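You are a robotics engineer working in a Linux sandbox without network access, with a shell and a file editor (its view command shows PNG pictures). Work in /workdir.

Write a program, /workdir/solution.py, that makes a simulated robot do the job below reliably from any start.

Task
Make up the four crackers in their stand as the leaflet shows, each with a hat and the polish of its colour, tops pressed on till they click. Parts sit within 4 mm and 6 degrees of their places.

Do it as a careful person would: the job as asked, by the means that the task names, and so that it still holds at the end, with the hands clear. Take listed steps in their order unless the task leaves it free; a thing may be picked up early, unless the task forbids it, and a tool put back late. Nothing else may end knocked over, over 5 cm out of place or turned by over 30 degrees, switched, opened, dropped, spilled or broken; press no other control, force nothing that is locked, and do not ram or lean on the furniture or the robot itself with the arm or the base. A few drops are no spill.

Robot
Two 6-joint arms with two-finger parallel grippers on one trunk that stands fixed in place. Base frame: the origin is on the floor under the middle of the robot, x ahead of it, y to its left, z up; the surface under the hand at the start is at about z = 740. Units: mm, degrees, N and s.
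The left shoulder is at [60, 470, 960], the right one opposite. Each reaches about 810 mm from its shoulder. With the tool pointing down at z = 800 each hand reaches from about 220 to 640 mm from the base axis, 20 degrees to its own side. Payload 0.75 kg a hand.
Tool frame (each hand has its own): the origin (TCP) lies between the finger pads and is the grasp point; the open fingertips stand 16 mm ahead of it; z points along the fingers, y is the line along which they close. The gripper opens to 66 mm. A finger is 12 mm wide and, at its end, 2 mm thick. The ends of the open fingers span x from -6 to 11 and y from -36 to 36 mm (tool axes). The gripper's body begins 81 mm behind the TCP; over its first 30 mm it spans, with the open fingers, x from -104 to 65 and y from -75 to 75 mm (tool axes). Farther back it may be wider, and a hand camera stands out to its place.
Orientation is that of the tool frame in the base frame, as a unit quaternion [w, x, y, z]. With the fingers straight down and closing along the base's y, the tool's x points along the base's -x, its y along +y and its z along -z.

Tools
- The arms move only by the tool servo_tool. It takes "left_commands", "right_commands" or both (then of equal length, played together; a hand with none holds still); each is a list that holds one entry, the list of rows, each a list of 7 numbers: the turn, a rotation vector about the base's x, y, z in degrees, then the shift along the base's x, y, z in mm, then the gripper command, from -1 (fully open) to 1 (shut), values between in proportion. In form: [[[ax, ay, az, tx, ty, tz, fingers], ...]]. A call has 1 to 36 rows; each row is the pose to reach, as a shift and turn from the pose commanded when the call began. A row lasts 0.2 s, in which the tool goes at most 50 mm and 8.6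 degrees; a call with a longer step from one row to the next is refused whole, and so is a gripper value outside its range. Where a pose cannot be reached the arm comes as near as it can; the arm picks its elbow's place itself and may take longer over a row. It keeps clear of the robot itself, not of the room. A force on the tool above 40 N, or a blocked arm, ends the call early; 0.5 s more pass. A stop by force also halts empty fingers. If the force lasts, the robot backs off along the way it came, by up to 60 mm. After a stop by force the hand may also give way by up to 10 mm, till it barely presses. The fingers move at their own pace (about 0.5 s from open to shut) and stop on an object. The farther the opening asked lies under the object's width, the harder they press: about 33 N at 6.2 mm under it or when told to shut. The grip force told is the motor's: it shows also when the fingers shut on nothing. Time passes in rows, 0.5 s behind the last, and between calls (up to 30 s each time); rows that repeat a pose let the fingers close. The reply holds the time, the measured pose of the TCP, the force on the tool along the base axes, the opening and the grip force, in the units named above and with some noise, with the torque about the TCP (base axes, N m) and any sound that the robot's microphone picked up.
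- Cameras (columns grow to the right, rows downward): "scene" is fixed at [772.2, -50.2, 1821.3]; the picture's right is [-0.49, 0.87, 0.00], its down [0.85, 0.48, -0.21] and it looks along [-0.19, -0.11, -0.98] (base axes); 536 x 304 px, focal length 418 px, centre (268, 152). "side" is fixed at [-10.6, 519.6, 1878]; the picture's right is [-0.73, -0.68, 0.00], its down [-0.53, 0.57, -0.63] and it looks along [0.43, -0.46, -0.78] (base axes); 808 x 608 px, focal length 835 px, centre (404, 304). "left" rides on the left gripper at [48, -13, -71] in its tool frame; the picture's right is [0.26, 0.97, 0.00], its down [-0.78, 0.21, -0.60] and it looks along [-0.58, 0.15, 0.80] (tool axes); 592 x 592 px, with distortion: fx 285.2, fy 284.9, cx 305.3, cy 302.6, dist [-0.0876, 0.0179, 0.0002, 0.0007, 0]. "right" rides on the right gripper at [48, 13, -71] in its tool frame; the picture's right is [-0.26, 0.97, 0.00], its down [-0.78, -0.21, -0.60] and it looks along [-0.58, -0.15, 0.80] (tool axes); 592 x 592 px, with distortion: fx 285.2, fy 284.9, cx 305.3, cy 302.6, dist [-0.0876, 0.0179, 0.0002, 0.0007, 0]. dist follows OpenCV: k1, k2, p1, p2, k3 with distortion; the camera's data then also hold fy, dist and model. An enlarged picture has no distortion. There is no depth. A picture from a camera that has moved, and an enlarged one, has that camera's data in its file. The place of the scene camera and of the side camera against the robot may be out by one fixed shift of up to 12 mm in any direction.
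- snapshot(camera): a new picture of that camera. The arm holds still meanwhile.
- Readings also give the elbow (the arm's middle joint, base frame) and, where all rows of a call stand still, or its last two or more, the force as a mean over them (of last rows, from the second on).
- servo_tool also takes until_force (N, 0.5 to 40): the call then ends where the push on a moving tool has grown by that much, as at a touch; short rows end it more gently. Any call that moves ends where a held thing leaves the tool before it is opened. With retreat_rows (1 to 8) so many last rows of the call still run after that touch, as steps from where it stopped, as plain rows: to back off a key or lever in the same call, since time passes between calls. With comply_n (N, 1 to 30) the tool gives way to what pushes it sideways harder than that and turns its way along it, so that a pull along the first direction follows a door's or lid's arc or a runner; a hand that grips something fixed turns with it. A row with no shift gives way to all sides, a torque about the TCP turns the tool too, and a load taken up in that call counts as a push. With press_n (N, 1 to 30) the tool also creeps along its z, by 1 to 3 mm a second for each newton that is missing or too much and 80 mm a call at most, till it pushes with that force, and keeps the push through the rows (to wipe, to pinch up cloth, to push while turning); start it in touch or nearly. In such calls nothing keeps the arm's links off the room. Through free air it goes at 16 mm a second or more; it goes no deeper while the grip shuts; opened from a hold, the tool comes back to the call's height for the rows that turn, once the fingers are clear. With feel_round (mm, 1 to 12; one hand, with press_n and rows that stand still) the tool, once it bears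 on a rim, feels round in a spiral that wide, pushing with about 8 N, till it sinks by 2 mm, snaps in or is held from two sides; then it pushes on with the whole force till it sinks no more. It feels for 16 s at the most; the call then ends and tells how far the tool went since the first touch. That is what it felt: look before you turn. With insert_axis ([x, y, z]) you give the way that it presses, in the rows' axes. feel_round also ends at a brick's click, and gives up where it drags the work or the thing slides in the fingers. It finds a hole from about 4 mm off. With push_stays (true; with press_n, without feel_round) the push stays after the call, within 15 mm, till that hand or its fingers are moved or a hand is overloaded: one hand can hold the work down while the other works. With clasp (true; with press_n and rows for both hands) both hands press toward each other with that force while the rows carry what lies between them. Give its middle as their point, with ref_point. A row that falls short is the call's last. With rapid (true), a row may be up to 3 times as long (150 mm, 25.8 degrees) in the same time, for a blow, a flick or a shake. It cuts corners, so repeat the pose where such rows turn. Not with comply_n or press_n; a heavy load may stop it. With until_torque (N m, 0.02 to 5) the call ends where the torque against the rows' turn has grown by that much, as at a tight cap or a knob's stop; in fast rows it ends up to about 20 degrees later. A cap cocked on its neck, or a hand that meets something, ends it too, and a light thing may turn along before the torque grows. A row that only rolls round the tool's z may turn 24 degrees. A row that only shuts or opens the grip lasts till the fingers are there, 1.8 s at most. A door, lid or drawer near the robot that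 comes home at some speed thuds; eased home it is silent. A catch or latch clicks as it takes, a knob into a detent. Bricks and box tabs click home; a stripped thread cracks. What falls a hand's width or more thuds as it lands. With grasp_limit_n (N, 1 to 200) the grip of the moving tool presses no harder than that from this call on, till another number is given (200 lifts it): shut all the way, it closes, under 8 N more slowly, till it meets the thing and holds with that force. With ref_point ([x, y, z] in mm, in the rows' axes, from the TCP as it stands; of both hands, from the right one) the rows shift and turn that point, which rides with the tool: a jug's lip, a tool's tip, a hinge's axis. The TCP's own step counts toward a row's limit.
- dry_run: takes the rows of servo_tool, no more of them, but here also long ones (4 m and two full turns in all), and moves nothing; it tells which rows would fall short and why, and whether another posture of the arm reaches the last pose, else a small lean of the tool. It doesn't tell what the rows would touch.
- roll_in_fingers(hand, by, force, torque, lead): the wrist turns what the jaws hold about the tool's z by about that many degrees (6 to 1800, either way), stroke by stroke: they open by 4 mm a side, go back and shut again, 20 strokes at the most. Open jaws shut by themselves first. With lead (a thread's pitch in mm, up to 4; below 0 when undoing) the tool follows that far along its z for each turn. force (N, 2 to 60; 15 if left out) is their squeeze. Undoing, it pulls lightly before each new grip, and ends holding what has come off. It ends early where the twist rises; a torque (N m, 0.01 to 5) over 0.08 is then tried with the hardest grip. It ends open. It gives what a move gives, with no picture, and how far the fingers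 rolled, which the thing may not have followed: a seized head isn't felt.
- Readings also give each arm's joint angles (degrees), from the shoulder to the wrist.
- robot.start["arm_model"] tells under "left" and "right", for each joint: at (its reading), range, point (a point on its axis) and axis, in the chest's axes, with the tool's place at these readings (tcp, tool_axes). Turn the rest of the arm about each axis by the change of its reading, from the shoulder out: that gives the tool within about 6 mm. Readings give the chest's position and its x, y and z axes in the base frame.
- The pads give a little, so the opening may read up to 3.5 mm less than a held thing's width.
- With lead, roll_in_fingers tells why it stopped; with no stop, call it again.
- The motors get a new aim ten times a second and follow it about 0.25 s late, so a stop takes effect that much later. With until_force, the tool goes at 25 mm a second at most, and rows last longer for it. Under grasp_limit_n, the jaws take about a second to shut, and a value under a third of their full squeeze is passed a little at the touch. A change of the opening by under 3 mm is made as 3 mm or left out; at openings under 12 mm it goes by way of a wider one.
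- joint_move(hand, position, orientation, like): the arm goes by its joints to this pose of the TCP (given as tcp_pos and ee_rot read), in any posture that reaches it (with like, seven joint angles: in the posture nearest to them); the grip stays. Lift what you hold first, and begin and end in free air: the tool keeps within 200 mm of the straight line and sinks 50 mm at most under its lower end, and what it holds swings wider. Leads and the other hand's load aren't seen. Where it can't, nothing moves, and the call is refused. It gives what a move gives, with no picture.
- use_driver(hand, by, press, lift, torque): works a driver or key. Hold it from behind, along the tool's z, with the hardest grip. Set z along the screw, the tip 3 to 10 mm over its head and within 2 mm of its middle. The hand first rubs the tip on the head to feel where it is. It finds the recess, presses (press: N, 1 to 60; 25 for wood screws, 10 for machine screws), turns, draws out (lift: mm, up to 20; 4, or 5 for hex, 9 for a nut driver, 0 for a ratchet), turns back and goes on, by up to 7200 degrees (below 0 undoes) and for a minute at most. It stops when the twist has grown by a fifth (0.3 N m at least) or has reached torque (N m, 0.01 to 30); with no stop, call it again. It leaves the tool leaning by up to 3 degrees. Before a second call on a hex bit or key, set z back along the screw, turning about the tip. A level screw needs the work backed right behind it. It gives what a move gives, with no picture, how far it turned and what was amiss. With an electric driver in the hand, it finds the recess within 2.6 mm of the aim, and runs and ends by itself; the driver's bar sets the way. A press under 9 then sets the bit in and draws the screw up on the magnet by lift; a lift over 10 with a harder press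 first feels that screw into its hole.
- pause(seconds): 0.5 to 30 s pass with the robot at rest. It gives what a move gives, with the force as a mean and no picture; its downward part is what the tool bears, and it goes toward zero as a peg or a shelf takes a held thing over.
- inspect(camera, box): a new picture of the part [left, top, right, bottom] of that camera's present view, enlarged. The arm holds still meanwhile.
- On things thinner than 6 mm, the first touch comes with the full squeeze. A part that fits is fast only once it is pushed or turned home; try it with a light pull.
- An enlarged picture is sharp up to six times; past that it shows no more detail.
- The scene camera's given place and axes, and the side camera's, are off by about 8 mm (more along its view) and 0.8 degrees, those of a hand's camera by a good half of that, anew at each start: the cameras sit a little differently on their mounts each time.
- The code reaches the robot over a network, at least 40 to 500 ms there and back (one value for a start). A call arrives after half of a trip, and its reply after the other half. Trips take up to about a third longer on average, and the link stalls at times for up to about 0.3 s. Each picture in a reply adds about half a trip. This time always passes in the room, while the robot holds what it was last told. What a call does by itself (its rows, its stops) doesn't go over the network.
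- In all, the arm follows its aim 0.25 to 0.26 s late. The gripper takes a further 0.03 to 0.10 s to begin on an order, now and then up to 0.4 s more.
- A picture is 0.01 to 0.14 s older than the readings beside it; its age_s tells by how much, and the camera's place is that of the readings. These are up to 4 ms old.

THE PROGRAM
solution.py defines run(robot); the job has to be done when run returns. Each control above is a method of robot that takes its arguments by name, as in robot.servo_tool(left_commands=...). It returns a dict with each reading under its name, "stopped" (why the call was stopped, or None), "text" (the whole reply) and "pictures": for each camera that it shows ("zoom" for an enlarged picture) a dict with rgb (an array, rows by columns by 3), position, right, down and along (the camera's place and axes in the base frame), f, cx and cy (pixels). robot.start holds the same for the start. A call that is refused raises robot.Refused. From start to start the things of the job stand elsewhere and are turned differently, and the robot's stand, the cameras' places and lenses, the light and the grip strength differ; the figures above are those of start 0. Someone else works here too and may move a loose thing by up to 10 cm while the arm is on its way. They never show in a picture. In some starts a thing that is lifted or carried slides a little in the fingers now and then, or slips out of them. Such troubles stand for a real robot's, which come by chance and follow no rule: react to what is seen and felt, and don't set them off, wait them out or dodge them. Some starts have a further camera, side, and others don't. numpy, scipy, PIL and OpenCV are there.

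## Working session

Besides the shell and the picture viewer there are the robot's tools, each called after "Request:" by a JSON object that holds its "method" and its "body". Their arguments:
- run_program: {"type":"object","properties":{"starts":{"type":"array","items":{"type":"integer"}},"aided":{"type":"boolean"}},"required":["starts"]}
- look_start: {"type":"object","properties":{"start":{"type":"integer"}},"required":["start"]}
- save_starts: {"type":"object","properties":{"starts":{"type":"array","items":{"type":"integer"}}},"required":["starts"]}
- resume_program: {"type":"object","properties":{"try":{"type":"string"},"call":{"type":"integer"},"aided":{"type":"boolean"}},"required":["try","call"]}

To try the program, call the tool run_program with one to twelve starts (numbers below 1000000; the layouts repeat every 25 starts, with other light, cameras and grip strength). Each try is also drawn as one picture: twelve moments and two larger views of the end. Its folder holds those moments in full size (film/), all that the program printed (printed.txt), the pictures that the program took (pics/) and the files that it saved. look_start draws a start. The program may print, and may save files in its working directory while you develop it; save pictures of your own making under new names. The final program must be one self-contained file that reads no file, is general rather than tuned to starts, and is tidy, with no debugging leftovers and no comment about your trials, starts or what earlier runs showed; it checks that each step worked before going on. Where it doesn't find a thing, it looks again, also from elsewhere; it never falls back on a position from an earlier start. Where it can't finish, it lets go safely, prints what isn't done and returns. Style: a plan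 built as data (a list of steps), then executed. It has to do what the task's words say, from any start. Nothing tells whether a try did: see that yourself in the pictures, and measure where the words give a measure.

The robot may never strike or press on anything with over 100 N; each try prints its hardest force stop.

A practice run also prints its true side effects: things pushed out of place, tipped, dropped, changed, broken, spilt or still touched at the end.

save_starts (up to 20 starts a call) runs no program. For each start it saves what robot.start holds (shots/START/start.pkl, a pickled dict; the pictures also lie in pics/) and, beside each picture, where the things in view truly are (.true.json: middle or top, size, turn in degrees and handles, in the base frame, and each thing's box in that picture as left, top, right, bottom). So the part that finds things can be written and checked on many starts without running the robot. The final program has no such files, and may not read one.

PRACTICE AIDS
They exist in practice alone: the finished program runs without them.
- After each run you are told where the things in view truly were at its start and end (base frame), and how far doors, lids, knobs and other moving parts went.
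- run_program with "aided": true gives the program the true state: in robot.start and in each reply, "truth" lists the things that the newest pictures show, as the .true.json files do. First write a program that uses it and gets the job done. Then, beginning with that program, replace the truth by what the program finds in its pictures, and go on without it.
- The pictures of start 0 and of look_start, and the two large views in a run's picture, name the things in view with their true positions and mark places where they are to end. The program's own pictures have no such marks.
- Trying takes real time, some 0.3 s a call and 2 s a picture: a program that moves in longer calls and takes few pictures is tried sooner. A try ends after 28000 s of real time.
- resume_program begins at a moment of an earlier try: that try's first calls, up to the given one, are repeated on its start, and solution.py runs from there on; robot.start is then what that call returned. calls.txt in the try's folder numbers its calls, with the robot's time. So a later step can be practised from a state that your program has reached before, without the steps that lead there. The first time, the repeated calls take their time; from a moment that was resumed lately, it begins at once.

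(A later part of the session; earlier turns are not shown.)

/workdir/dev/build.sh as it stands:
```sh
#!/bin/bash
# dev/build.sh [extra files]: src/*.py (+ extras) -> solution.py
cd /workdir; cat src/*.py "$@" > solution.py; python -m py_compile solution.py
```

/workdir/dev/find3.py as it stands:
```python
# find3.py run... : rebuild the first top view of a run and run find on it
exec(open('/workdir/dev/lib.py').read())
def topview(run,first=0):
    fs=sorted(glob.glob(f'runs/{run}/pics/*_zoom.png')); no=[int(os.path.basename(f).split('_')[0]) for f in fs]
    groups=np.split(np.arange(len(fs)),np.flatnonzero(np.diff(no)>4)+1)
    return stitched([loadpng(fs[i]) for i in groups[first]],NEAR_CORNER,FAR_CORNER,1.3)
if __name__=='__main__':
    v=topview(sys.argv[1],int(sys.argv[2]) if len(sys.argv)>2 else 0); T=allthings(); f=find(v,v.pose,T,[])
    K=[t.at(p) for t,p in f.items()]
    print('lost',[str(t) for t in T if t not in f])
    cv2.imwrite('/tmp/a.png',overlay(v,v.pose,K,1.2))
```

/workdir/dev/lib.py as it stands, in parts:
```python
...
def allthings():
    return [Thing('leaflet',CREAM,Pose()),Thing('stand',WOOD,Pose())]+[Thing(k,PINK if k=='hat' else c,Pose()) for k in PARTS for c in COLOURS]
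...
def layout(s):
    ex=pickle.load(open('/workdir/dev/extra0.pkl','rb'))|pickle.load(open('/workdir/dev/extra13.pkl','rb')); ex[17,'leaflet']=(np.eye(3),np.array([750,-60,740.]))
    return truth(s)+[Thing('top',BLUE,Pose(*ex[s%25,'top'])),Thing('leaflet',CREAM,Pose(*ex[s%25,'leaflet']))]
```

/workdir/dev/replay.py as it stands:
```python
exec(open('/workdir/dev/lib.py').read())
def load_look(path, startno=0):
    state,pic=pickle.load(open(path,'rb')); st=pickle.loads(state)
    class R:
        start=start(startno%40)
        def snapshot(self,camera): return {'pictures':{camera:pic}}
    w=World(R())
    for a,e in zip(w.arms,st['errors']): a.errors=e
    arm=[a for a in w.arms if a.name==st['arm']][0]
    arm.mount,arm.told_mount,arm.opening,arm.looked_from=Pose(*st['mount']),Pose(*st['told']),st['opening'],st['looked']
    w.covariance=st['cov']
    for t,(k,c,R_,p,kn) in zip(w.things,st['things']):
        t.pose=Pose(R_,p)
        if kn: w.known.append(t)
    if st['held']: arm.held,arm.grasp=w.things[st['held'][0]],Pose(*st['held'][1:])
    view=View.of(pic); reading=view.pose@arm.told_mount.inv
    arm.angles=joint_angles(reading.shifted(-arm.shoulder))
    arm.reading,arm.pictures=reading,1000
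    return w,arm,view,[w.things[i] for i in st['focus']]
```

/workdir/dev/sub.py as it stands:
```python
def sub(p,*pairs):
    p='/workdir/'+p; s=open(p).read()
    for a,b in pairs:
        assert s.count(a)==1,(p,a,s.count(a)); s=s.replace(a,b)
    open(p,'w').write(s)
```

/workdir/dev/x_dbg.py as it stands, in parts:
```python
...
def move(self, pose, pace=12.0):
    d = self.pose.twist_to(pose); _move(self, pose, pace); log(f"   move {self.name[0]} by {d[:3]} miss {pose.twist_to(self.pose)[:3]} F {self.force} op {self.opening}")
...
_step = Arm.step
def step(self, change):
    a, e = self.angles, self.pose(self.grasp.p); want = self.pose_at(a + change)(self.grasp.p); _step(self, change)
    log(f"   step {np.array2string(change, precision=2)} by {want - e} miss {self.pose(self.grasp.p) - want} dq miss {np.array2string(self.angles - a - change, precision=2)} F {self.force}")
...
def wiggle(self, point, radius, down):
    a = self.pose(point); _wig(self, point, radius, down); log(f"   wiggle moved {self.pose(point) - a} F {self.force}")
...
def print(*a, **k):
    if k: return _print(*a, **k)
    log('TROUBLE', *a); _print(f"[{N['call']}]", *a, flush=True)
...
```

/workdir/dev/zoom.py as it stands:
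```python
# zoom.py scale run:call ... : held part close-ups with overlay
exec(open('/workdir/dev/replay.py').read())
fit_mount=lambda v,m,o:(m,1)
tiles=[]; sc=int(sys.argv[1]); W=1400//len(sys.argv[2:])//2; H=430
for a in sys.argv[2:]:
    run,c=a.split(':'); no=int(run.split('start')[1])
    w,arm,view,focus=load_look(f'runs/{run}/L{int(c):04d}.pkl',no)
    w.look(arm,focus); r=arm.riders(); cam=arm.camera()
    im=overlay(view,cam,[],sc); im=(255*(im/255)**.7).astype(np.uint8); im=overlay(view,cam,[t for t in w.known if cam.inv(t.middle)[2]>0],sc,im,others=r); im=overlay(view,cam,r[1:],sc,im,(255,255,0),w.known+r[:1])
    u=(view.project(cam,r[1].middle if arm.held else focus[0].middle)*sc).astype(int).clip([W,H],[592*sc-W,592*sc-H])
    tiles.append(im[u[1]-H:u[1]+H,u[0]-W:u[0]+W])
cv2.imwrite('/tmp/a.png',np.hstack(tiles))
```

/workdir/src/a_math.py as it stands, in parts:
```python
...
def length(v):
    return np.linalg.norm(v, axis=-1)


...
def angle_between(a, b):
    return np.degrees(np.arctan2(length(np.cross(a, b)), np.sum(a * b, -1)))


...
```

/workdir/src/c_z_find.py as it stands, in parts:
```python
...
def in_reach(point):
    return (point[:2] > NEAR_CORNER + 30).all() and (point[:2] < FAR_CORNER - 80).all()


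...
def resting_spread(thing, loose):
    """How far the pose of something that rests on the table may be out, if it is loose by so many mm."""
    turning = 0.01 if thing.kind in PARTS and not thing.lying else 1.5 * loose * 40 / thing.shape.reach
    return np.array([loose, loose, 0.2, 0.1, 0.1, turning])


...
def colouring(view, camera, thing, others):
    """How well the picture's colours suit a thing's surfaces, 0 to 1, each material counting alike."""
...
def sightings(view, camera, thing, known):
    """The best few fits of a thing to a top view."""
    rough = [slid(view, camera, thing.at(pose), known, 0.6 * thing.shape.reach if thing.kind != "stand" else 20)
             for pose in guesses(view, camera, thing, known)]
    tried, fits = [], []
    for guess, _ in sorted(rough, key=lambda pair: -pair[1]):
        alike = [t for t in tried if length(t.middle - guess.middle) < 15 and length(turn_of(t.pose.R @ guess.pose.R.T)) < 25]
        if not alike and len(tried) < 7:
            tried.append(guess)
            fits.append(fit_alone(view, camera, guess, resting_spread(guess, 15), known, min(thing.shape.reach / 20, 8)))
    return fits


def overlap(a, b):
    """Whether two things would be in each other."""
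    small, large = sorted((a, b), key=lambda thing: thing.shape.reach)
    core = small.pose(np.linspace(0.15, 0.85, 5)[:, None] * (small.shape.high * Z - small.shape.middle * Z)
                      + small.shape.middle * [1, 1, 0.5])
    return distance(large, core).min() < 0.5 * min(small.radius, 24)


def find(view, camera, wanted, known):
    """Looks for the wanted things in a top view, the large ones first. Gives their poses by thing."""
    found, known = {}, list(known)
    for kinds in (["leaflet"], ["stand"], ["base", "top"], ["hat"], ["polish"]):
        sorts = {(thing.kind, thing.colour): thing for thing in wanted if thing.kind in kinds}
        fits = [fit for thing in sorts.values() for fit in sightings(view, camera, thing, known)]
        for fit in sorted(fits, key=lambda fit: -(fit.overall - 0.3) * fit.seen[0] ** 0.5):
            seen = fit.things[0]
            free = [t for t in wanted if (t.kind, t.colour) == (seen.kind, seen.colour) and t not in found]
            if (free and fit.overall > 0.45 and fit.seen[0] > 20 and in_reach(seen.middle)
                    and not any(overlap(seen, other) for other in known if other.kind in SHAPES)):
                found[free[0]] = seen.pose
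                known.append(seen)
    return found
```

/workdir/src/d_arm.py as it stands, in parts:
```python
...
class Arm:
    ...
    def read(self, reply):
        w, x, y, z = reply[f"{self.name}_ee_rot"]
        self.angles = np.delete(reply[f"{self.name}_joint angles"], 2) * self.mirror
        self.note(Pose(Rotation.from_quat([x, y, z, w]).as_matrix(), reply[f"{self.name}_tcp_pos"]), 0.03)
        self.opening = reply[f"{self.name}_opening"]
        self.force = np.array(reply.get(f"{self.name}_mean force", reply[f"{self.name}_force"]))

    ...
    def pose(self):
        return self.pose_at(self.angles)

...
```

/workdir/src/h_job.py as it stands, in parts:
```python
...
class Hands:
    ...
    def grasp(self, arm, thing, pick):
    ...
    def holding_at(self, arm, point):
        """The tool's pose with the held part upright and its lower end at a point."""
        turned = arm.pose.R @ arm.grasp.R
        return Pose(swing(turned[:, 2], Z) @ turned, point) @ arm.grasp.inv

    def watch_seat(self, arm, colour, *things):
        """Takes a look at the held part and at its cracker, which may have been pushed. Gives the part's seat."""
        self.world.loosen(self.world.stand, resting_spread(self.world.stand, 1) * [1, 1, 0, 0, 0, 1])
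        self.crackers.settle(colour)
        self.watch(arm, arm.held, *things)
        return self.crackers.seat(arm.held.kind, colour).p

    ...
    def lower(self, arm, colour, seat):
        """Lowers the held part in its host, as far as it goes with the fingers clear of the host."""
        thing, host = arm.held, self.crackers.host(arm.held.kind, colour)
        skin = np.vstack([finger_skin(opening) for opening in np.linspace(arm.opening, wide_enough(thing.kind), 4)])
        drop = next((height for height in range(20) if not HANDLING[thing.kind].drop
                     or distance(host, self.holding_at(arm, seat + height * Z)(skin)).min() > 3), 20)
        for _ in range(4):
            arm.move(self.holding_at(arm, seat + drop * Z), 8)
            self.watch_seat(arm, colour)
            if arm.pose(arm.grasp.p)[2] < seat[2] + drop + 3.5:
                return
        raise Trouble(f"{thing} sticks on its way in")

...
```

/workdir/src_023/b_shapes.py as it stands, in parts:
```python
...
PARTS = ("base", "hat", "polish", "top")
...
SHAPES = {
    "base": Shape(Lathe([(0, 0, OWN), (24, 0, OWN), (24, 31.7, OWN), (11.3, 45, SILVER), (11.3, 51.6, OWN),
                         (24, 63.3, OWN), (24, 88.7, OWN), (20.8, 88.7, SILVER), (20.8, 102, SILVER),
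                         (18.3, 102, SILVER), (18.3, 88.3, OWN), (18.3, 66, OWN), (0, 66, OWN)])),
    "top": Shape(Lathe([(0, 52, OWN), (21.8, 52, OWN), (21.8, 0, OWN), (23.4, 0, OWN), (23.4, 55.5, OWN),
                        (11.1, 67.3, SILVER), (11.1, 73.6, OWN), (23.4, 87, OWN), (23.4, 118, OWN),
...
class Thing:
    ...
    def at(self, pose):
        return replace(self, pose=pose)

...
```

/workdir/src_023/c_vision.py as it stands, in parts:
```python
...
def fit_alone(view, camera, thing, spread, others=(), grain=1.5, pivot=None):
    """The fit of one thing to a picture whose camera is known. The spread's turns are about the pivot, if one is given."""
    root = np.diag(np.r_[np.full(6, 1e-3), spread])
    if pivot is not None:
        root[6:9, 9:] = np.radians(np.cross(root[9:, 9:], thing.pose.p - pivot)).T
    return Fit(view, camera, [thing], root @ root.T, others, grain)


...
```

```bash
cd /workdir && PYTHONPATH=dev python - <<'E'
from sub import sub
sub('src/c_z_find.py',
('''    """The best few fits of a thing to a top view."""
''','''    """The thing at each of the few poses at which a top view may show it, with how much speaks for that."""
'''),
('''    tried, fits = [], []
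''','''    tried = []
'''),
('''            fits.append(fit_alone(view, camera, guess, resting_spread(guess, 15), known, min(thing.shape.reach / 20, 8)))
    return fits
''','''            seen = fit_alone(view, camera, guess, resting_spread(guess, 15), known, min(thing.shape.reach / 20, 8)).things[0]
            fit = fit_alone(view, camera, seen, [4, 4, 10, 1, 1, 0.5], known, 2)  # the camera's place is not exact
            colours = colouring(view, camera, seen, known)
            if fit.overall > 0.45 and fit.seen[0] > 20 and colours > (0.15 if thing.kind in PARTS else 0.45):
                yield seen, (fit.overall - 0.3) * fit.seen[0] ** 0.5 * (0.3 + colours)
'''),
('''        fits = [fit for thing in sorts.values() for fit in sightings(view, camera, thing, known)]
        for fit in sorted(fits, key=lambda fit: -(fit.overall - 0.3) * fit.seen[0] ** 0.5):
            seen = fit.things[0]
''','''        candidates = [sighting for thing in sorts.values() for sighting in sightings(view, camera, thing, known)]
        for seen, _ in sorted(candidates, key=lambda sighting: -sighting[1]):
'''),
('''            if (free and fit.overall > 0.45 and fit.seen[0] > 20 and in_reach(seen.middle)
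                    and not any(overlap(seen, other) for other in known if other.kind in SHAPES)):
''','''            if free and in_reach(seen.middle) and not any(overlap(seen, other) for other in known if other.kind in SHAPES):
'''))
sub('dev/x_dbg.py',("    a, e = self.angles, self.pose(self.grasp.p); want","    if self.grasp is None: return _step(self, change)\n    a, e = self.angles, self.pose(self.grasp.p); want"))
E
cat > dev/find4.py <<'E'
__name__='x'
exec(open('/workdir/dev/find3.py').read())
_s=sightings; ALL=[]
def sightings(view,camera,thing,known):
    fits=list(_s(view,camera,thing,known)); ALL.extend(fits); return fits
for run in sys.argv[1:]:
    ALL.clear(); L=layout(int(run.split('start')[1])); v=topview(run); T=allthings(); t0=time.time(); f=find(v,v.pose,T,[])
    K=[t.at(p) for t,p in f.items()]
    shift=np.median([min((k.middle-t.middle for t in L if (t.kind,t.colour)==(k.kind,k.colour)),key=length) for k in K],0)
    def right(k): return any((t.kind,t.colour)==(k.kind,k.colour) and length(k.middle-shift-t.middle)<(16 if k.kind!='leaflet' else 90) and angle_between(k.pose.axis,t.pose.axis)<15 for t in L)
    s=f"{run} {time.time()-t0:.0f}s lost {[str(t) for t in T if t not in f]} wrong {[str(k) for k in K if not right(k)]}"
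    for kind in ('leaflet','stand',*PARTS):
        g=[sc for x,sc in ALL if x.kind==kind and any(x.pose is k.pose for k in K) and right(x)]; b=[(sc,any(overlap(x,k) for k in K if k.kind!=kind)) for x,sc in ALL if x.kind==kind and not right(x)]
        s+=f" | {kind[:3]} {min(g or [0]):.1f} bad {max([x for x,o in b if not o] or [0]):.1f}/{max([x for x,o in b if o] or [0]):.1f}"
    print(s,flush=True)
E
OMP_NUM_THREADS=1 python dev/find4.py 011_start1 011_start10 024_start0 024_start3 > /tmp/f1.txt 2>&1 & OMP_NUM_THREADS=1 python dev/find4.py 025_start101 025_start107 025_start109 025_start117 > /tmp/f2.txt 2>&1; wait; cat /tmp/f1.txt /tmp/f2.txt;  awk -F'[][]' '($2>=222 && $2<=236) || ($2>=276 && $2<=296)' runs/025_start109/log.txt | cut -c1-230
```

```text
011_start1 15s lost [] wrong [] | lea 10.8 bad 4.3/0.0 | sta 17.9 bad 0.0/0.0 | bas 8.3 bad 0.0/5.2 | hat 4.6 bad 0.0/0.0 | pol 2.6 bad 0.0/0.0 | top 10.2 bad 5.2/4.3
011_start10 16s lost ['blue base'] wrong [] | lea 14.5 bad 0.0/0.0 | sta 8.2 bad 0.0/0.0 | bas 4.5 bad 0.0/5.4 | hat 3.9 bad 0.0/0.0 | pol 1.2 bad 1.0/0.0 | top 8.6 bad 4.9/4.2
024_start0 15s lost [] wrong [] | lea 10.4 bad 0.0/0.0 | sta 7.0 bad 0.0/0.0 | bas 3.8 bad 0.0/5.7 | hat 3.4 bad 0.0/0.0 | pol 1.6 bad 0.0/0.0 | top 9.8 bad 4.9/5.4
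024_start3 15s lost [] wrong [] | lea 12.4 bad 0.0/0.0 | sta 18.3 bad 0.0/0.0 | bas 8.6 bad 0.0/5.8 | hat 4.1 bad 1.1/0.0 | pol 2.8 bad 0.0/0.0 | top 11.6 bad 5.5/4.1
025_start101 14s lost [] wrong [] | lea 11.3 bad 3.1/0.0 | sta 18.9 bad 0.0/0.0 | bas 7.0 bad 0.0/4.7 | hat 3.4 bad 0.0/0.0 | pol 1.6 bad 0.0/0.0 | top 8.7 bad 4.7/4.3
025_start107 16s lost [] wrong [] | lea 12.3 bad 0.0/0.0 | sta 9.3 bad 0.0/0.0 | bas 5.8 bad 0.0/4.5 | hat 3.7 bad 0.0/0.0 | pol 1.4 bad 0.0/0.0 | top 10.2 bad 4.8/2.8
025_start109 15s lost [] wrong [] | lea 11.5 bad 0.0/0.0 | sta 20.3 bad 0.0/0.0 | bas 6.4 bad 0.0/6.1 | hat 4.2 bad 0.9/0.0 | pol 3.4 bad 0.0/0.0 | top 10.5 bad 5.0/3.5
025_start117 15s lost [] wrong [] | lea 11.8 bad 2.8/0.0 | sta 20.3 bad 0.0/0.0 | bas 7.9 bad 0.0/4.8 | hat 2.8 bad 0.0/0.0 | pol 2.1 bad 3.0/0.0 | top 9.0 bad 4.7/3.7
[222]    step [ 0.    0.    0.    0.18 -0.13  0.  ] by [-0.2  0.8 -0.4] miss [0.6 1.1 0.8] dq miss [-0.01 -0.01 -0.17  0.11 -0.13  0.01] F [-4.  -2.7  0.3]
[223]    step [-0.    0.    0.   -0.    0.29  0.  ] by [-0.7 -1.   0. ] miss [-0.4 -0.3  0.1] dq miss [ 0.   -0.01 -0.01  0.04  0.12  0.01] F [-1.6 -1.5 -0.1]
[224]    step [0.   1.86 0.   0.   0.   0.  ] by [ -2.5  -2.6 -18.7] miss [ 0.5 -0.1  1.5] dq miss [-0.01 -0.08 -0.08 -0.09  0.06 -0.01] F [-0.4 -0.7  1.2]
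[225]    look r 0.2s jump [-0.1 -0.1  0. ] h:62 | grasp d [ 0.1  0.  -0.1 -0.   0.1 -0. ] end [ 556.5 -166.6  844.6]
[225]    off hat along 0.2 across -1.6 over mouth -5.4 tilt 1.4
[226]    move r by [  0.4   0.6 -23.5] miss [ 0.7  0.2 -0.8] F [1.  0.4 0.9] op 33.3
[227]    look r 0.2s jump [-0.4 -0.4 -0.2] h:63 | grasp d [-1.3 -0.3  1.1  0.3 -1.6 -0.2] end [ 559.2 -166.7  820.1]
[227]    off hat along 1.9 across 0.3 over mouth -29.9 tilt 1.8
[228]    grip 52 200 -> 52.4 ff 0.1
[229]    move r by [-28.1  22.3  44.6] miss [ 0.8 -0.6 -1.9] F [ 1.1  1.7 -2.7] op 52.4
[230]    look r 0.2s jump [-0.1 -0.5  0.2] h:85 | h moved [-0.2  0.8  0.1] at [ 558.6 -166.4  813.9] ax [ 0.1 -0. ]
[230] seated the hat 0
[230] take the hat [702.  207.2 763.8] left tilt 40 bite 41 cost 4.2 to [335. -15. 740.] t=488
[230]    route r 0.2s [-50. -45. 120.   0.  65.   0.]
[231]    route l 0.2s [-27.  27.  90.  30.  34. -52.] [-27.  50.  65.  30.  34. -52.]
[233]    look l 0.1s jump [ 0.5 -0.  -0.1] h:0 | h moved [ 0.4 -0.1 -0.4] at [702.  207.2 739.8] ax [-0. -0.]
[233] TROUBLE fit the hat of the blue cracker: the hat is not where it was
[233] recover  t=498
[235]    step [0. 0. 0. 0. 0. 0.] by [0. 0. 0.] miss [-0.2  0.8 -0.1] dq miss [ 0.01  0.02 -0.06  0.02  0.24  0.02] F [-1.6  1.4  0.4]
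[236]    move l by [-0.2 -0.1  0.2] miss [ 0.1  0.  -0.8] F [ 6.4 -3.6 -2.3] op 52.5
[277]    look r 0.3s jump [-0.4  0.5  0.6] h:66 | grasp d [ 0.   0.   0.1 -0.1  0.3  0. ] end [ 555.4 -245.1  879.1]
[277]    off hat along -1.9 across 0.4 over mouth 29.2 tilt 0.5
[278]    move r by [ -0.6  -1.4 -18.2] miss [ 0.4 -2.5 -2. ] F [0.6 0.4 1.2] op 33.5
[279]    look r 0.3s jump [-0.6  0.5  0.3] h:65 blb:76 | blb moved [-0.7  0.9  0.3] at [ 554.7 -246.7  747.8] ax [-0.  0.] | grasp d [ 0.1  0.   0.1 -0.1  0.4  0. ] end [ 554.4 -248.8  859. ]
[279]    off hat along 2.1 across 0.5 over mouth 9.2 tilt 0.3
[280]    step [ 0.    0.    0.    0.42 -0.66  0.  ] by [1.9 2.8 0.1] miss [ 1.4  0.5 -0.3] dq miss [-0.11  0.    0.07  0.23 -0.44 -0.15] F [3.9 2.1 0.3]
[281]    step [0.   0.   0.   0.   0.37 0.  ] by [-1.4 -0.6 -0. ] miss [-1.1 -0.1  0.9] dq miss [-0.01  0.01 -0.19  0.1   0.44 -0.01] F [-4.4 -2.2 -1.3]
[282]    step [-0.    0.    0.   -0.   -0.27  0.  ] by [1.  0.5 0. ] miss [1.6 0.7 0.5] dq miss [-0.   -0.01 -0.07  0.01 -0.31 -0.  ] F [3.  2.1 0. ]
[283]    step [-0.    0.    0.   -0.    0.38  0.  ] by [-1.5 -0.7 -0. ] miss [-0.8  0.1  1. ] dq miss [ 0.    0.01 -0.21  0.09  0.41  0.04] F [-3.1 -1.3  0.2]
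[284]    step [-0.    0.    0.   -0.13 -0.2   0.  ] by [ 1.  -0.1  0. ] miss [ 1.1 -0.4  1.5] dq miss [-0.01 -0.02 -0.23 -0.17  0.09 -0.04] F [-4.1 -1.8 -0.7]
[285]    step [0.   2.07 0.   0.   0.   0.  ] by [ -3.6  -1.7 -19.8] miss [ 0.6  0.1 -0.3] dq miss [ 0.    0.07 -0.07 -0.04 -0.08  0.  ] F [-3.6 -1.5 -0.7]
[286]    look r 0.2s jump [-0.5  0.4  0.2] h:66 | grasp d [ 0.2  0.1 -0.1 -0.1  0.2  0. ] end [ 554.2 -247.4  842.7]
[286]    off hat along 0.8 across -0.2 over mouth -7.1 tilt 0.9
[287]    move r by [ -0.3   0.9 -20.9] miss [0.4 0.7 3.5] F [0.6 1.5 5.6] op 33.5
[288]    look r 0.3s jump [-0.7  0.5 -0. ] h:59 | grasp d [-5.1  0.  -7.9  0.  -8.9 -0. ] end [ 554.1 -250.3  833.2]
[288]    off hat along 2.4 across 0.1 over mouth -16.7 tilt 8.8
[289]    move r by [  0.3  -2.4 -11.7] miss [1.2 2.6 7.9] F [4.4 3.2 4. ] op 33.3
[290]    look r 0.3s jump [-0.8  0.3  0.5] h:67 | grasp d [-2.9 -0.3 -3.4  0.4 -8.3  0.1] end [ 555.1 -246.9  833.1]
[290]    off hat along 0.2 across -0.3 over mouth -16.5 tilt 7.9
[291]    move r by [ -0.5  -4.7 -11.9] miss [2.4 2.1 7.6] F [4.8 2.1 3.1] op 33.0
[292]    look r 0.3s jump [-0.8  0.6  0.2] h:68 | grasp d [-2.3  0.4 -3.4 -0.6 -6.2 -0. ] end [ 556.9 -246.9  832.3]
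[292]    off hat along -0.5 across 1.1 over mouth -17.3 tilt 5.7
[293]    move r by [ -1.7  -3.  -11. ] miss [5.3 1.8 8.4] F [ 2.2 -0.7 12.6] op 32.6
[294]    look r 0.3s jump [-0.6  0.8  0.8] h:68 | grasp d [-1.7 -0.1 -0.3 -0.  -2.4 -0. ] end [ 559.8 -245.3  830.7]
[294]    off hat along -3.8 across 2.4 over mouth -19.0 tilt 1.9
[294] TROUBLE fit the hat of the blue cracker: the hat sticks on its way in
[294] recover  t=607
[296]    step [0. 0. 0. 0. 0. 0.] by [0. 0. 0.] miss [ 0.  -0.   0.1] dq miss [-0.01 -0.   -0.01  0.01  0.   -0.08] F [ 0.3  1.  -0.3]
```

```bash
cd /workdir && python dev/zoom.py 2 025_start109:286 025_start109:288 025_start109:290 025_start109:294; awk -F'[][]' '($2>=296 && $2<=300)' runs/025_start109/log.txt | cut -c1-230; for r in runs/024* runs/025*; do awk '/\] enter/{k=$3" "$4; n=0} /off/{n++; s[n]=$(NF-2)"/"$NF} /seated/{printf "%s:",k; for(i=3;i<=n;i++) printf " %s",s[i]; printf " | "}' $r/log.txt; echo; done
```

```text
[296]    step [0. 0. 0. 0. 0. 0.] by [0. 0. 0.] miss [ 0.  -0.   0.1] dq miss [-0.01 -0.   -0.01  0.01  0.   -0.08] F [ 0.3  1.  -0.3]
[298]    step [0. 0. 0. 0. 0. 0.] by [0. 0. 0.] miss [2.1 1.7 6.1] dq miss [ 0.05 -0.54 -0.13  0.2  -0.12 -0.22] F [2.  0.7 0.4]
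[299]    move r by [-5.7  0.2 55.7] miss [ 0.  -1.   0.4] F [-5.4 -2.7 -1.3] op 31.5
[299]    route r 0.3s [-50. -45. 120.   0.  65.   0.]
blue base: -2.9/1.0 -10.4/3.2 -22.6/1.0 | gold base: -3.6/1.0 -12.3/2.2 -23.9/0.3 | green base: -5.9/1.6 -25.6/0.4 | red base: -7.3/0.1 -26.2/0.1 | the hat: -5.4/0.8 -30.2/0.4 | the hat: -6.5/1.0 -29.6/0.5 | the hat: -6.9/1.6 -27.8/0.4 | the hat: -6.8/1.2 -26.8/0.3 | blue polish: -6.7/4.4 -41.7/0.8 -47.2/1.9 | gold polish: -9.0/4.3 -47.7/0.5 | green polish: -6.2/3.2 -42.5/6.5 | red polish: -5.2/3.5 -48.7/0.8 | blue top: -5.9/1.0 -12.5/0.5 | gold top: -7.2/1.1 -12.8/0.2 | green top: -5.5/2.9 -12.4/0.2 | red top: -8.8/2.0 -12.3/0.3 | 
red base: -3.0/1.1 -12.4/1.2 -22.6/0.7 | green base: -2.8/0.9 -13.0/2.3 -24.5/0.6 | gold base: -3.7/1.2 -10.9/1.4 -23.8/0.6 | blue base: -3.5/0.8 -8.6/1.4 -23.7/0.3 | the hat: -8.9/2.0 -32.0/0.4 | the hat: -4.5/1.6 -26.7/4.1 | the hat: -6.0/1.6 -25.9/0.3 | the hat: -5.8/1.3 -28.2/0.7 | red polish: -9.3/2.9 -45.8/8.3 | green polish: -3.7/3.7 -13.4/2.5 -39.6/1.5 -44.8/5.6 | gold polish: -7.8/1.8 -46.8/1.2 | blue polish: -7.6/4.1 -53.0/2.3 | red top: -7.4/1.3 -12.6/0.2 | green top: -4.7/1.0 -12.9/0.1 | gold top: -7.3/1.2 -13.4/0.3 | blue top: -6.9/1.8 -13.2/0.2 | 
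red base: -3.6/0.5 -13.8/2.7 -25.5/0.2 | green base: -3.5/0.7 -12.7/3.0 -26.4/0.5 | gold base: -4.2/0.3 -11.1/2.0 -25.8/0.6 | blue base: -2.8/2.4 -8.0/3.2 -26.0/0.2 | the hat: -8.6/1.1 -29.2/0.4 | the hat: -9.7/2.0 -27.6/0.2 | the hat: -10.3/1.7 -29.8/1.1 | the hat: -8.8/1.6 -29.2/0.3 | red polish: -5.8/1.6 -44.4/0.2 | green polish: -6.7/0.4 -47.3/0.4 | gold polish: -7.9/2.8 -50.8/0.2 | blue polish: -9.1/1.3 -48.6/0.3 | red top: -6.5/1.0 -13.2/0.4 | green top: -5.3/2.1 -11.6/0.2 | gold top: -6.5/2.1 -13.1/0.6 | blue top: -6.3/1.7 -13.2/0.1 | 
red base: -5.8/0.4 -26.3/0.1 | blue base: -7.4/0.5 -26.1/0.5 | green base: -6.9/0.4 -26.6/0.9 | gold base: -3.7/0.2 -12.2/2.3 -26.4/0.9 | the hat: -5.9/1.3 -29.6/0.1 | the hat: -6.7/1.3 -27.0/0.3 | the hat: -5.2/1.4 -30.7/0.8 | the hat: -5.7/1.3 -28.9/0.8 | red polish: -6.7/1.5 -48.0/0.2 | blue polish: -8.1/1.4 -46.1/0.1 | green polish: -5.5/4.7 -45.1/0.1 | gold polish: -8.8/2.8 -47.5/0.1 | red top: -7.9/1.8 -12.6/0.2 | blue top: -7.4/2.3 -12.0/0.2 | green top: -7.1/2.3 -12.0/0.3 | gold top: -5.8/0.3 -13.3/0.3 | 
red base: -2.8/1.3 -12.0/0.6 -26.6/0.2 | green base: -3.7/0.7 -13.3/3.0 -22.9/0.3 | gold base: -4.0/0.6 -11.6/1.8 -24.8/0.2 | blue base: -6.4/0.6 -25.6/0.3 | the hat: -4.6/1.0 -26.5/0.2 | the hat: -4.4/1.2 -30.8/0.6 | the hat: -5.4/1.4 -29.9/1.8 | the hat: -6.8/1.0 -27.1/0.6 | red polish: -5.4/2.3 -43.7/0.1 | green polish: -4.1/2.9 -12.9/4.5 -49.1/0.5 | gold polish: -8.1/2.7 -49.9/0.5 | blue polish: -10.4/2.1 -49.2/0.2 | red top: -4.6/1.0 -12.7/0.3 | green top: -7.0/2.6 -13.1/0.9 | gold top: -5.9/2.8 -13.2/0.2 | blue top: -5.5/3.9 -12.6/0.3 | 
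```

View /tmp/a.png

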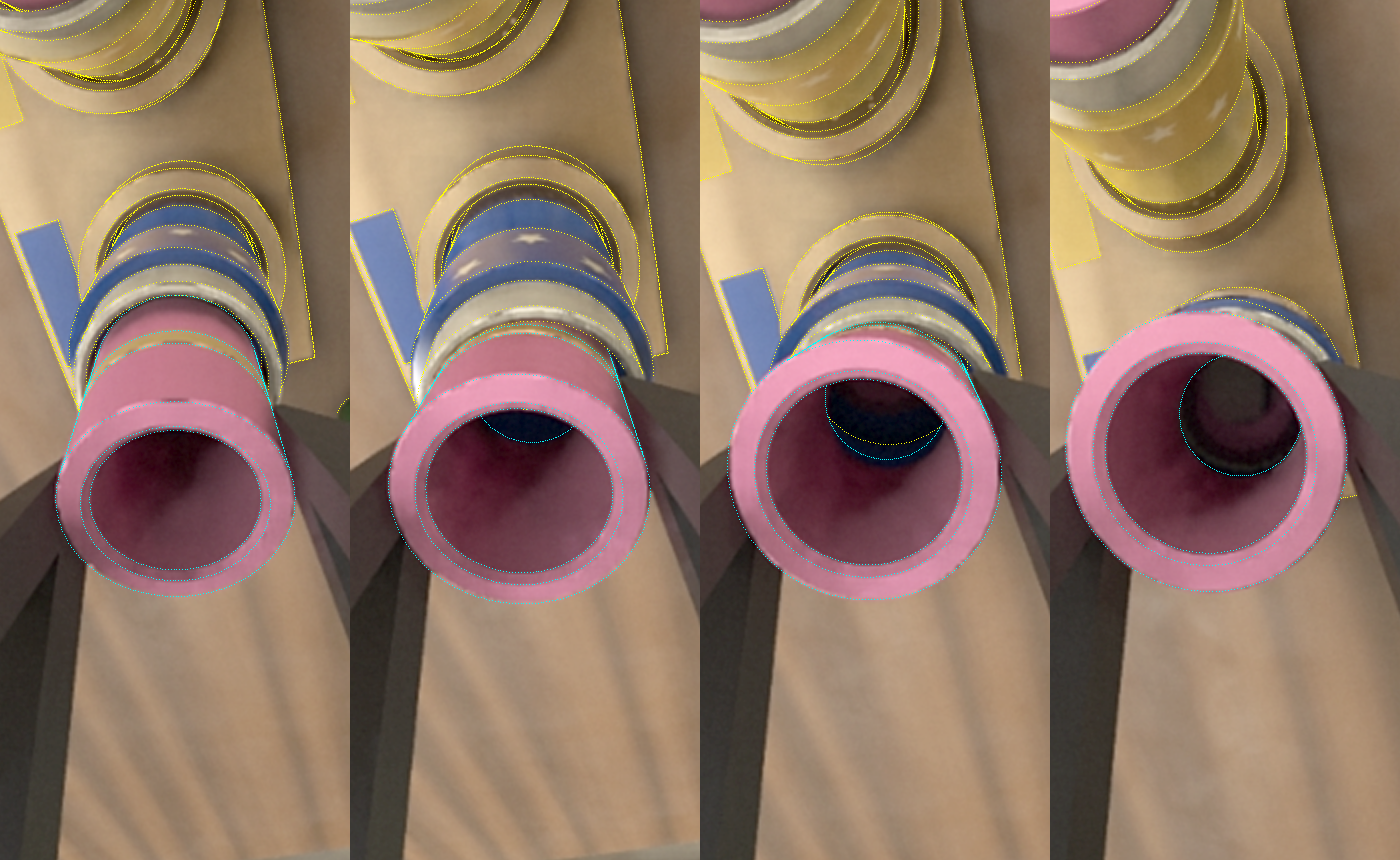

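```bash
cd /workdir && PYTHONPATH=dev python - <<'E'
from sub import sub
sub('src/h_job.py',
('''        for _ in range(4):
            arm.move(self.holding_at(arm, seat + drop * Z), 8)
            self.watch_seat(arm, colour)
''','''        for radius in (0, 0, 1.5, 2):
            arm.move(self.holding_at(arm, seat + drop * Z), 8)
            if radius:
                arm.wiggle(arm.grasp.p, radius, 0)
            self.watch_seat(arm, colour)
'''))
E
dev/build.sh dev/x_dbg.py
```

```text
(no output)
```

Request:
{"method": "run_program", "body": {"starts": [142,105,108,113,119,123]}}

```text
start 142: the program ran to its end; ended at 921 s after 541 calls; force stops 0; side effects: none; picture: runs/026_start142/film.png
truly, at the start (base frame, mm): cracker stand middle [562.0, -50.0, 757.0], turned -90.0 degrees; red cracker base middle [346.0, -237.0, 791.0], turned -103.0 degrees; rolled paper hat middle [537.0, 299.0, 764.0], turned -134.0 degrees; red nail polish middle [482.0, 92.0, 773.0], turned 42.0 degrees; green cracker base middle [743.0, 151.0, 791.0], turned 93.0 degrees; rolled paper hat middle [415.0, 347.0, 764.0], turned 111.0 degrees; green nail polish middle [460.0, -139.0, 773.0], turned 52.0 degrees; gold cracker base middle [659.0, -200.0, 791.0], turned 130.0 degrees; rolled paper hat middle [360.0, -332.0, 764.0], turned -21.0 degrees; gold nail polish middle [692.0, -279.0, 773.0], turned 157.0 degrees; blue cracker base middle [411.0, 16.0, 791.0], turned -19.0 degrees; rolled paper hat middle [588.0, -418.0, 764.0], turned -25.0 degrees; blue nail polish middle [425.0, -234.0, 773.0], turned 144.0 degrees; red cracker top middle [642.0, 209.0, 764.0], turned -75.0 degrees; green cracker top middle [610.0, -290.0, 764.0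], turned 53.0 degrees; gold cracker top middle [396.0, 169.0, 764.0], turned 16.0 degrees
truly, at the end (base frame, mm): cracker stand middle [562.0, -50.0, 757.0], turned -90.0 degrees; red cracker base middle [571.0, 69.0, 799.0], turned -160.0 degrees; rolled paper hat middle [569.0, -171.0, 838.0], turned -147.0 degrees; red nail polish middle [572.0, 71.0, 847.0], turned -9.0 degrees; green cracker base middle [569.0, -10.0, 799.0], turned 53.0 degrees; rolled paper hat middle [571.0, 70.0, 838.0], turned 27.0 degrees; green nail polish middle [569.0, -10.0, 847.0], turned 83.0 degrees; gold cracker base middle [570.0, -91.0, 799.0], turned 148.0 degrees; rolled paper hat middle [570.0, -92.0, 838.0], turned -98.0 degrees; gold nail polish middle [571.0, -91.0, 847.0], turned 165.0 degrees; blue cracker base middle [571.0, -171.0, 799.0], turned 4.0 degrees; rolled paper hat middle [568.0, -11.0, 838.0], turned -41.0 degrees; blue nail polish middle [568.0, -172.0, 847.0], turned 139.0 degrees; red cracker top middle [571.0, 69.0, 895.0], turned 68.0 degrees; green cracker top middle [569.0, -10.0, 895.0], turned 180.0 degrees; gold cracker top middle [570.0, -91.0, 895.0], turned 4.0 degrees
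[184] fit the hat of the red cracker: the hat is not where it was

start 105: the program ran to its end; ended at 1011 s after 578 calls; force stops 0; side effects: none; picture: runs/026_start105/film.png
truly, at the start (base frame, mm): cracker stand middle [559.0, -204.0, 757.0], turned 91.0 degrees; red cracker base middle [698.0, -305.0, 791.0], turned -13.0 degrees; rolled paper hat middle [445.0, -133.0, 764.0], turned -1.0 degrees; red nail polish middle [366.0, -166.0, 773.0], turned -60.0 degrees; green cracker base middle [787.0, 225.0, 791.0], turned 14.0 degrees; rolled paper hat middle [307.0, 138.0, 764.0], turned 154.0 degrees; green nail polish middle [258.0, -324.0, 773.0], turned -95.0 degrees; gold cracker base middle [542.0, -525.0, 791.0], turned -53.0 degrees; rolled paper hat middle [396.0, -300.0, 764.0], turned 116.0 degrees; gold nail polish middle [404.0, -374.0, 773.0], turned 138.0 degrees; blue cracker base middle [589.0, 171.0, 791.0], turned -14.0 degrees; rolled paper hat middle [683.0, -119.0, 764.0], turned -37.0 degrees; blue nail polish middle [412.0, 119.0, 773.0], turned 120.0 degrees; red cracker top middle [377.0, 31.0, 764.0], turned 42.0 degrees; green cracker top middle [658.0, -500.0, 764.0], turned -119.0 degrees; gold cracker top middle [538.0, 68.0, 764.0], turned -172.0 degrees
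truly, at the end (base frame, mm): cracker stand middle [559.0, -204.0, 757.0], turned 91.0 degrees; red cracker base middle [552.0, -324.0, 799.0], turned 77.0 degrees; rolled paper hat middle [553.0, -323.0, 838.0], turned 93.0 degrees; red nail polish middle [552.0, -323.0, 847.0], turned 24.0 degrees; green cracker base middle [553.0, -243.0, 799.0], turned 106.0 degrees; rolled paper hat middle [549.0, -85.0, 838.0], turned 115.0 degrees; green nail polish middle [551.0, -243.0, 847.0], turned 44.0 degrees; gold cracker base middle [550.0, -165.0, 799.0], turned 32.0 degrees; rolled paper hat middle [550.0, -165.0, 838.0], turned 25.0 degrees; gold nail polish middle [549.0, -165.0, 847.0], turned 60.0 degrees; blue cracker base middle [550.0, -84.0, 799.0], turned -49.0 degrees; rolled paper hat middle [551.0, -244.0, 838.0], turned 56.0 degrees; blue nail polish middle [548.0, -86.0, 847.0], turned 74.0 degrees; red cracker top middle [552.0, -324.0, 895.0], turned -128.0 degrees; green cracker top middle [553.0, -243.0, 895.0], turned -118.0 degrees; gold cracker top middle [550.0, -165.0, 895.0], turned 11.0 degrees
[200] fit the hat of the gold cracker: the hat is not where it was
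[495] fit the top of the green cracker: green top is not where it was

start 108: the program ran to its end; ended at 868 s after 567 calls; force stops 0; side effects: none; picture: runs/026_start108/film.png
truly, at the start (base frame, mm): cracker stand middle [565.0, -194.0, 757.0], turned -89.0 degrees; red cracker base middle [289.0, -276.0, 791.0], turned -146.0 degrees; rolled paper hat middle [461.0, -207.0, 764.0], turned 91.0 degrees; red nail polish middle [304.0, 129.0, 773.0], turned 120.0 degrees; green cracker base middle [384.0, -99.0, 791.0], turned 86.0 degrees; rolled paper hat middle [425.0, 105.0, 764.0], turned 138.0 degrees; green nail polish middle [379.0, -172.0, 773.0], turned -167.0 degrees; gold cracker base middle [456.0, -322.0, 791.0], turned -123.0 degrees; rolled paper hat middle [658.0, -68.0, 764.0], turned 17.0 degrees; gold nail polish middle [691.0, -255.0, 773.0], turned -105.0 degrees; blue cracker base middle [561.0, 75.0, 791.0], turned -45.0 degrees; rolled paper hat middle [512.0, -452.0, 764.0], turned -63.0 degrees; blue nail polish middle [345.0, -393.0, 773.0], turned -33.0 degrees; red cracker top middle [463.0, -12.0, 764.0], turned -115.0 degrees; green cracker top middle [251.0, -391.0, 764.0], turned 118.0 degrees; gold cracker top middle [600.0, 204.0, 764.0], turned -68.0 degrees
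truly, at the end (base frame, mm): cracker stand middle [564.0, -194.0, 757.0], turned -89.0 degrees; red cracker base middle [571.0, -74.0, 799.0], turned 121.0 degrees; rolled paper hat middle [571.0, -74.0, 838.0], turned 11.0 degrees; red nail polish middle [571.0, -74.0, 847.0], turned 90.0 degrees; green cracker base middle [572.0, -153.0, 799.0], turned 111.0 degrees; rolled paper hat middle [572.0, -313.0, 838.0], turned 50.0 degrees; green nail polish middle [572.0, -153.0, 847.0], turned -162.0 degrees; gold cracker base middle [571.0, -234.0, 799.0], turned 169.0 degrees; rolled paper hat middle [571.0, -235.0, 838.0], turned -67.0 degrees; gold nail polish middle [571.0, -235.0, 847.0], turned 168.0 degrees; blue cracker base middle [572.0, -314.0, 799.0], turned -52.0 degrees; rolled paper hat middle [572.0, -152.0, 838.0], turned -102.0 degrees; blue nail polish middle [571.0, -313.0, 847.0], turned -119.0 degrees; red cracker top middle [571.0, -74.0, 895.0], turned 162.0 degrees; green cracker top middle [572.0, -153.0, 895.0], turned 161.0 degrees; gold cracker top middle [571.0, -234.0, 895.0], turned 23.0 degrees
[244] fit the hat of the gold cracker: the hat sticks on its way in
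[464] fit the top of the gold cracker: the left arm was stopped: stopped in row 34 (left hand): the held thing left the tool; the commanded pose is now the measured one

start 113: the program ran to its end; ended at 885 s after 514 calls; force stops 0; side effects: none; picture: runs/026_start113/film.png
truly, at the start (base frame, mm): cracker stand middle [501.0, -82.0, 757.0], turned 89.0 degrees; red cracker base middle [523.0, -409.0, 791.0], turned 11.0 degrees; rolled paper hat middle [409.0, 130.0, 764.0], turned 104.0 degrees; red nail polish middle [334.0, -162.0, 773.0], turned -30.0 degrees; green cracker base middle [546.0, -306.0, 791.0], turned -114.0 degrees; rolled paper hat middle [621.0, 43.0, 764.0], turned -160.0 degrees; green nail polish middle [596.0, -160.0, 773.0], turned -15.0 degrees; gold cracker base middle [399.0, -375.0, 791.0], turned 88.0 degrees; rolled paper hat middle [724.0, -560.0, 764.0], turned 140.0 degrees; gold nail polish middle [400.0, -105.0, 773.0], turned 80.0 degrees; blue cracker base middle [689.0, -44.0, 791.0], turned -123.0 degrees; rolled paper hat middle [580.0, -553.0, 764.0], turned -164.0 degrees; blue nail polish middle [322.0, 208.0, 773.0], turned 50.0 degrees; red cracker top middle [305.0, 4.0, 764.0], turned -136.0 degrees; green cracker top middle [354.0, -276.0, 764.0], turned -179.0 degrees; gold cracker top middle [567.0, 251.0, 764.0], turned 116.0 degrees
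truly, at the end (base frame, mm): cracker stand middle [500.0, -83.0, 757.0], turned 89.0 degrees; red cracker base middle [490.0, -203.0, 799.0], turned 100.0 degrees; rolled paper hat middle [497.0, 36.0, 838.0], turned -2.0 degrees; red nail polish middle [489.0, -204.0, 847.0], turned 60.0 degrees; green cracker base middle [492.0, -123.0, 799.0], turned -26.0 degrees; rolled paper hat middle [490.0, -204.0, 838.0], turned -69.0 degrees; green nail polish middle [491.0, -124.0, 847.0], turned 73.0 degrees; gold cracker base middle [493.0, -43.0, 799.0], turned 45.0 degrees; rolled paper hat middle [491.0, -123.0, 838.0], turned -132.0 degrees; gold nail polish middle [493.0, -44.0, 847.0], turned 127.0 degrees; blue cracker base middle [496.0, 37.0, 799.0], turned -169.0 degrees; rolled paper hat middle [493.0, -44.0, 838.0], turned -135.0 degrees; blue nail polish middle [498.0, 36.0, 847.0], turned -40.0 degrees; red cracker top middle [490.0, -203.0, 895.0], turned -96.0 degrees; green cracker top middle [492.0, -123.0, 895.0], turned 167.0 degrees; gold cracker top middle [493.0, -43.0, 895.0], turned 179.0 degrees
[155] fit the hat of the blue cracker: the hat sticks on its way in

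start 119: the program ran to its end; ended at 895 s after 483 calls; force stops 0; side effects: none; picture: runs/026_start119/film.png
truly, at the start (base frame, mm): cracker stand middle [621.0, -185.0, 757.0], turned 70.0 degrees; red cracker base middle [638.0, -561.0, 791.0], turned 99.0 degrees; rolled paper hat middle [472.0, -18.0, 764.0], turned -1.0 degrees; red nail polish middle [479.0, -233.0, 773.0], turned 63.0 degrees; green cracker base middle [326.0, -83.0, 791.0], turned -110.0 degrees; rolled paper hat middle [582.0, 123.0, 764.0], turned 121.0 degrees; green nail polish middle [446.0, -154.0, 773.0], turned 14.0 degrees; gold cracker base middle [641.0, -433.0, 791.0], turned 159.0 degrees; rolled paper hat middle [454.0, -96.0, 764.0], turned 106.0 degrees; gold nail polish middle [454.0, 113.0, 773.0], turned 174.0 degrees; blue cracker base middle [321.0, 11.0, 791.0], turned -172.0 degrees; rolled paper hat middle [232.0, -328.0, 764.0], turned -173.0 degrees; blue nail polish middle [466.0, -330.0, 773.0], turned -39.0 degrees; red cracker top middle [710.0, 156.0, 764.0], turned 99.0 degrees; green cracker top middle [375.0, -304.0, 764.0], turned -106.0 degrees; gold cracker top middle [527.0, 260.0, 764.0], turned 160.0 degrees
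truly, at the end (base frame, mm): cracker stand middle [621.0, -186.0, 757.0], turned 70.0 degrees; red cracker base middle [574.0, -296.0, 799.0], turned 170.0 degrees; rolled paper hat middle [655.0, -71.0, 838.0], turned 16.0 degrees; red nail polish middle [574.0, -297.0, 847.0], turned 134.0 degrees; green cracker base middle [600.0, -220.0, 799.0], turned -42.0 degrees; rolled paper hat middle [574.0, -297.0, 838.0], turned -171.0 degrees; green nail polish middle [597.0, -220.0, 847.0], turned 6.0 degrees; gold cracker base middle [628.0, -145.0, 799.0], turned 141.0 degrees; rolled paper hat middle [628.0, -145.0, 838.0], turned 37.0 degrees; gold nail polish middle [628.0, -145.0, 847.0], turned 126.0 degrees; blue cracker base middle [654.0, -70.0, 799.0], turned -138.0 degrees; rolled paper hat middle [599.0, -220.0, 838.0], turned 22.0 degrees; blue nail polish middle [656.0, -71.0, 847.0], turned -47.0 degrees; red cracker top middle [574.0, -296.0, 895.0], turned -3.0 degrees; green cracker top middle [600.0, -220.0, 895.0], turned 167.0 degrees; gold cracker top middle [628.0, -145.0, 895.0], turned -40.0 degrees

start 123: the program ran to its end; ended at 985 s after 540 calls; force stops 0; side effects: none; picture: runs/026_start123/film.png
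truly, at the start (base frame, mm): cracker stand middle [648.0, -191.0, 757.0], turned 99.0 degrees; red cracker base middle [521.0, -360.0, 791.0], turned 9.0 degrees; rolled paper hat middle [721.0, 177.0, 764.0], turned -150.0 degrees; red nail polish middle [403.0, 200.0, 773.0], turned -67.0 degrees; green cracker base middle [602.0, 126.0, 791.0], turned 140.0 degrees; rolled paper hat middle [381.0, -12.0, 764.0], turned -99.0 degrees; green nail polish middle [472.0, -111.0, 773.0], turned -92.0 degrees; gold cracker base middle [689.0, -567.0, 791.0], turned -137.0 degrees; rolled paper hat middle [737.0, -429.0, 764.0], turned 88.0 degrees; gold nail polish middle [396.0, -362.0, 773.0], turned -96.0 degrees; blue cracker base middle [686.0, 80.0, 791.0], turned 96.0 degrees; rolled paper hat middle [312.0, -152.0, 764.0], turned 110.0 degrees; blue nail polish middle [321.0, 133.0, 773.0], turned -161.0 degrees; red cracker top middle [490.0, 173.0, 764.0], turned 53.0 degrees; green cracker top middle [499.0, -538.0, 764.0], turned 130.0 degrees; gold cracker top middle [617.0, 261.0, 764.0], turned -117.0 degrees
truly, at the end (base frame, mm): cracker stand middle [648.0, -191.0, 757.0], turned 99.0 degrees; red cracker base middle [661.0, -310.0, 799.0], turned 40.0 degrees; rolled paper hat middle [662.0, -311.0, 838.0], turned 133.0 degrees; red nail polish middle [661.0, -311.0, 847.0], turned -72.0 degrees; green cracker base middle [647.0, -231.0, 799.0], turned 150.0 degrees; rolled paper hat middle [646.0, -231.0, 838.0], turned -111.0 degrees; green nail polish middle [645.0, -231.0, 847.0], turned -105.0 degrees; gold cracker base middle [635.0, -152.0, 799.0], turned -109.0 degrees; rolled paper hat middle [621.0, -75.0, 838.0], turned 79.0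 degrees; gold nail polish middle [636.0, -153.0, 847.0], turned -140.0 degrees; blue cracker base middle [621.0, -74.0, 799.0], turned -142.0 degrees; rolled paper hat middle [636.0, -152.0, 838.0], turned 126.0 degrees; blue nail polish middle [620.0, -75.0, 847.0], turned -171.0 degrees; red cracker top middle [661.0, -310.0, 895.0], turned -21.0 degrees; green cracker top middle [647.0, -231.0, 895.0], turned -100.0 degrees; gold cracker top middle [635.0, -152.0, 895.0], turned 34.0 degrees
```

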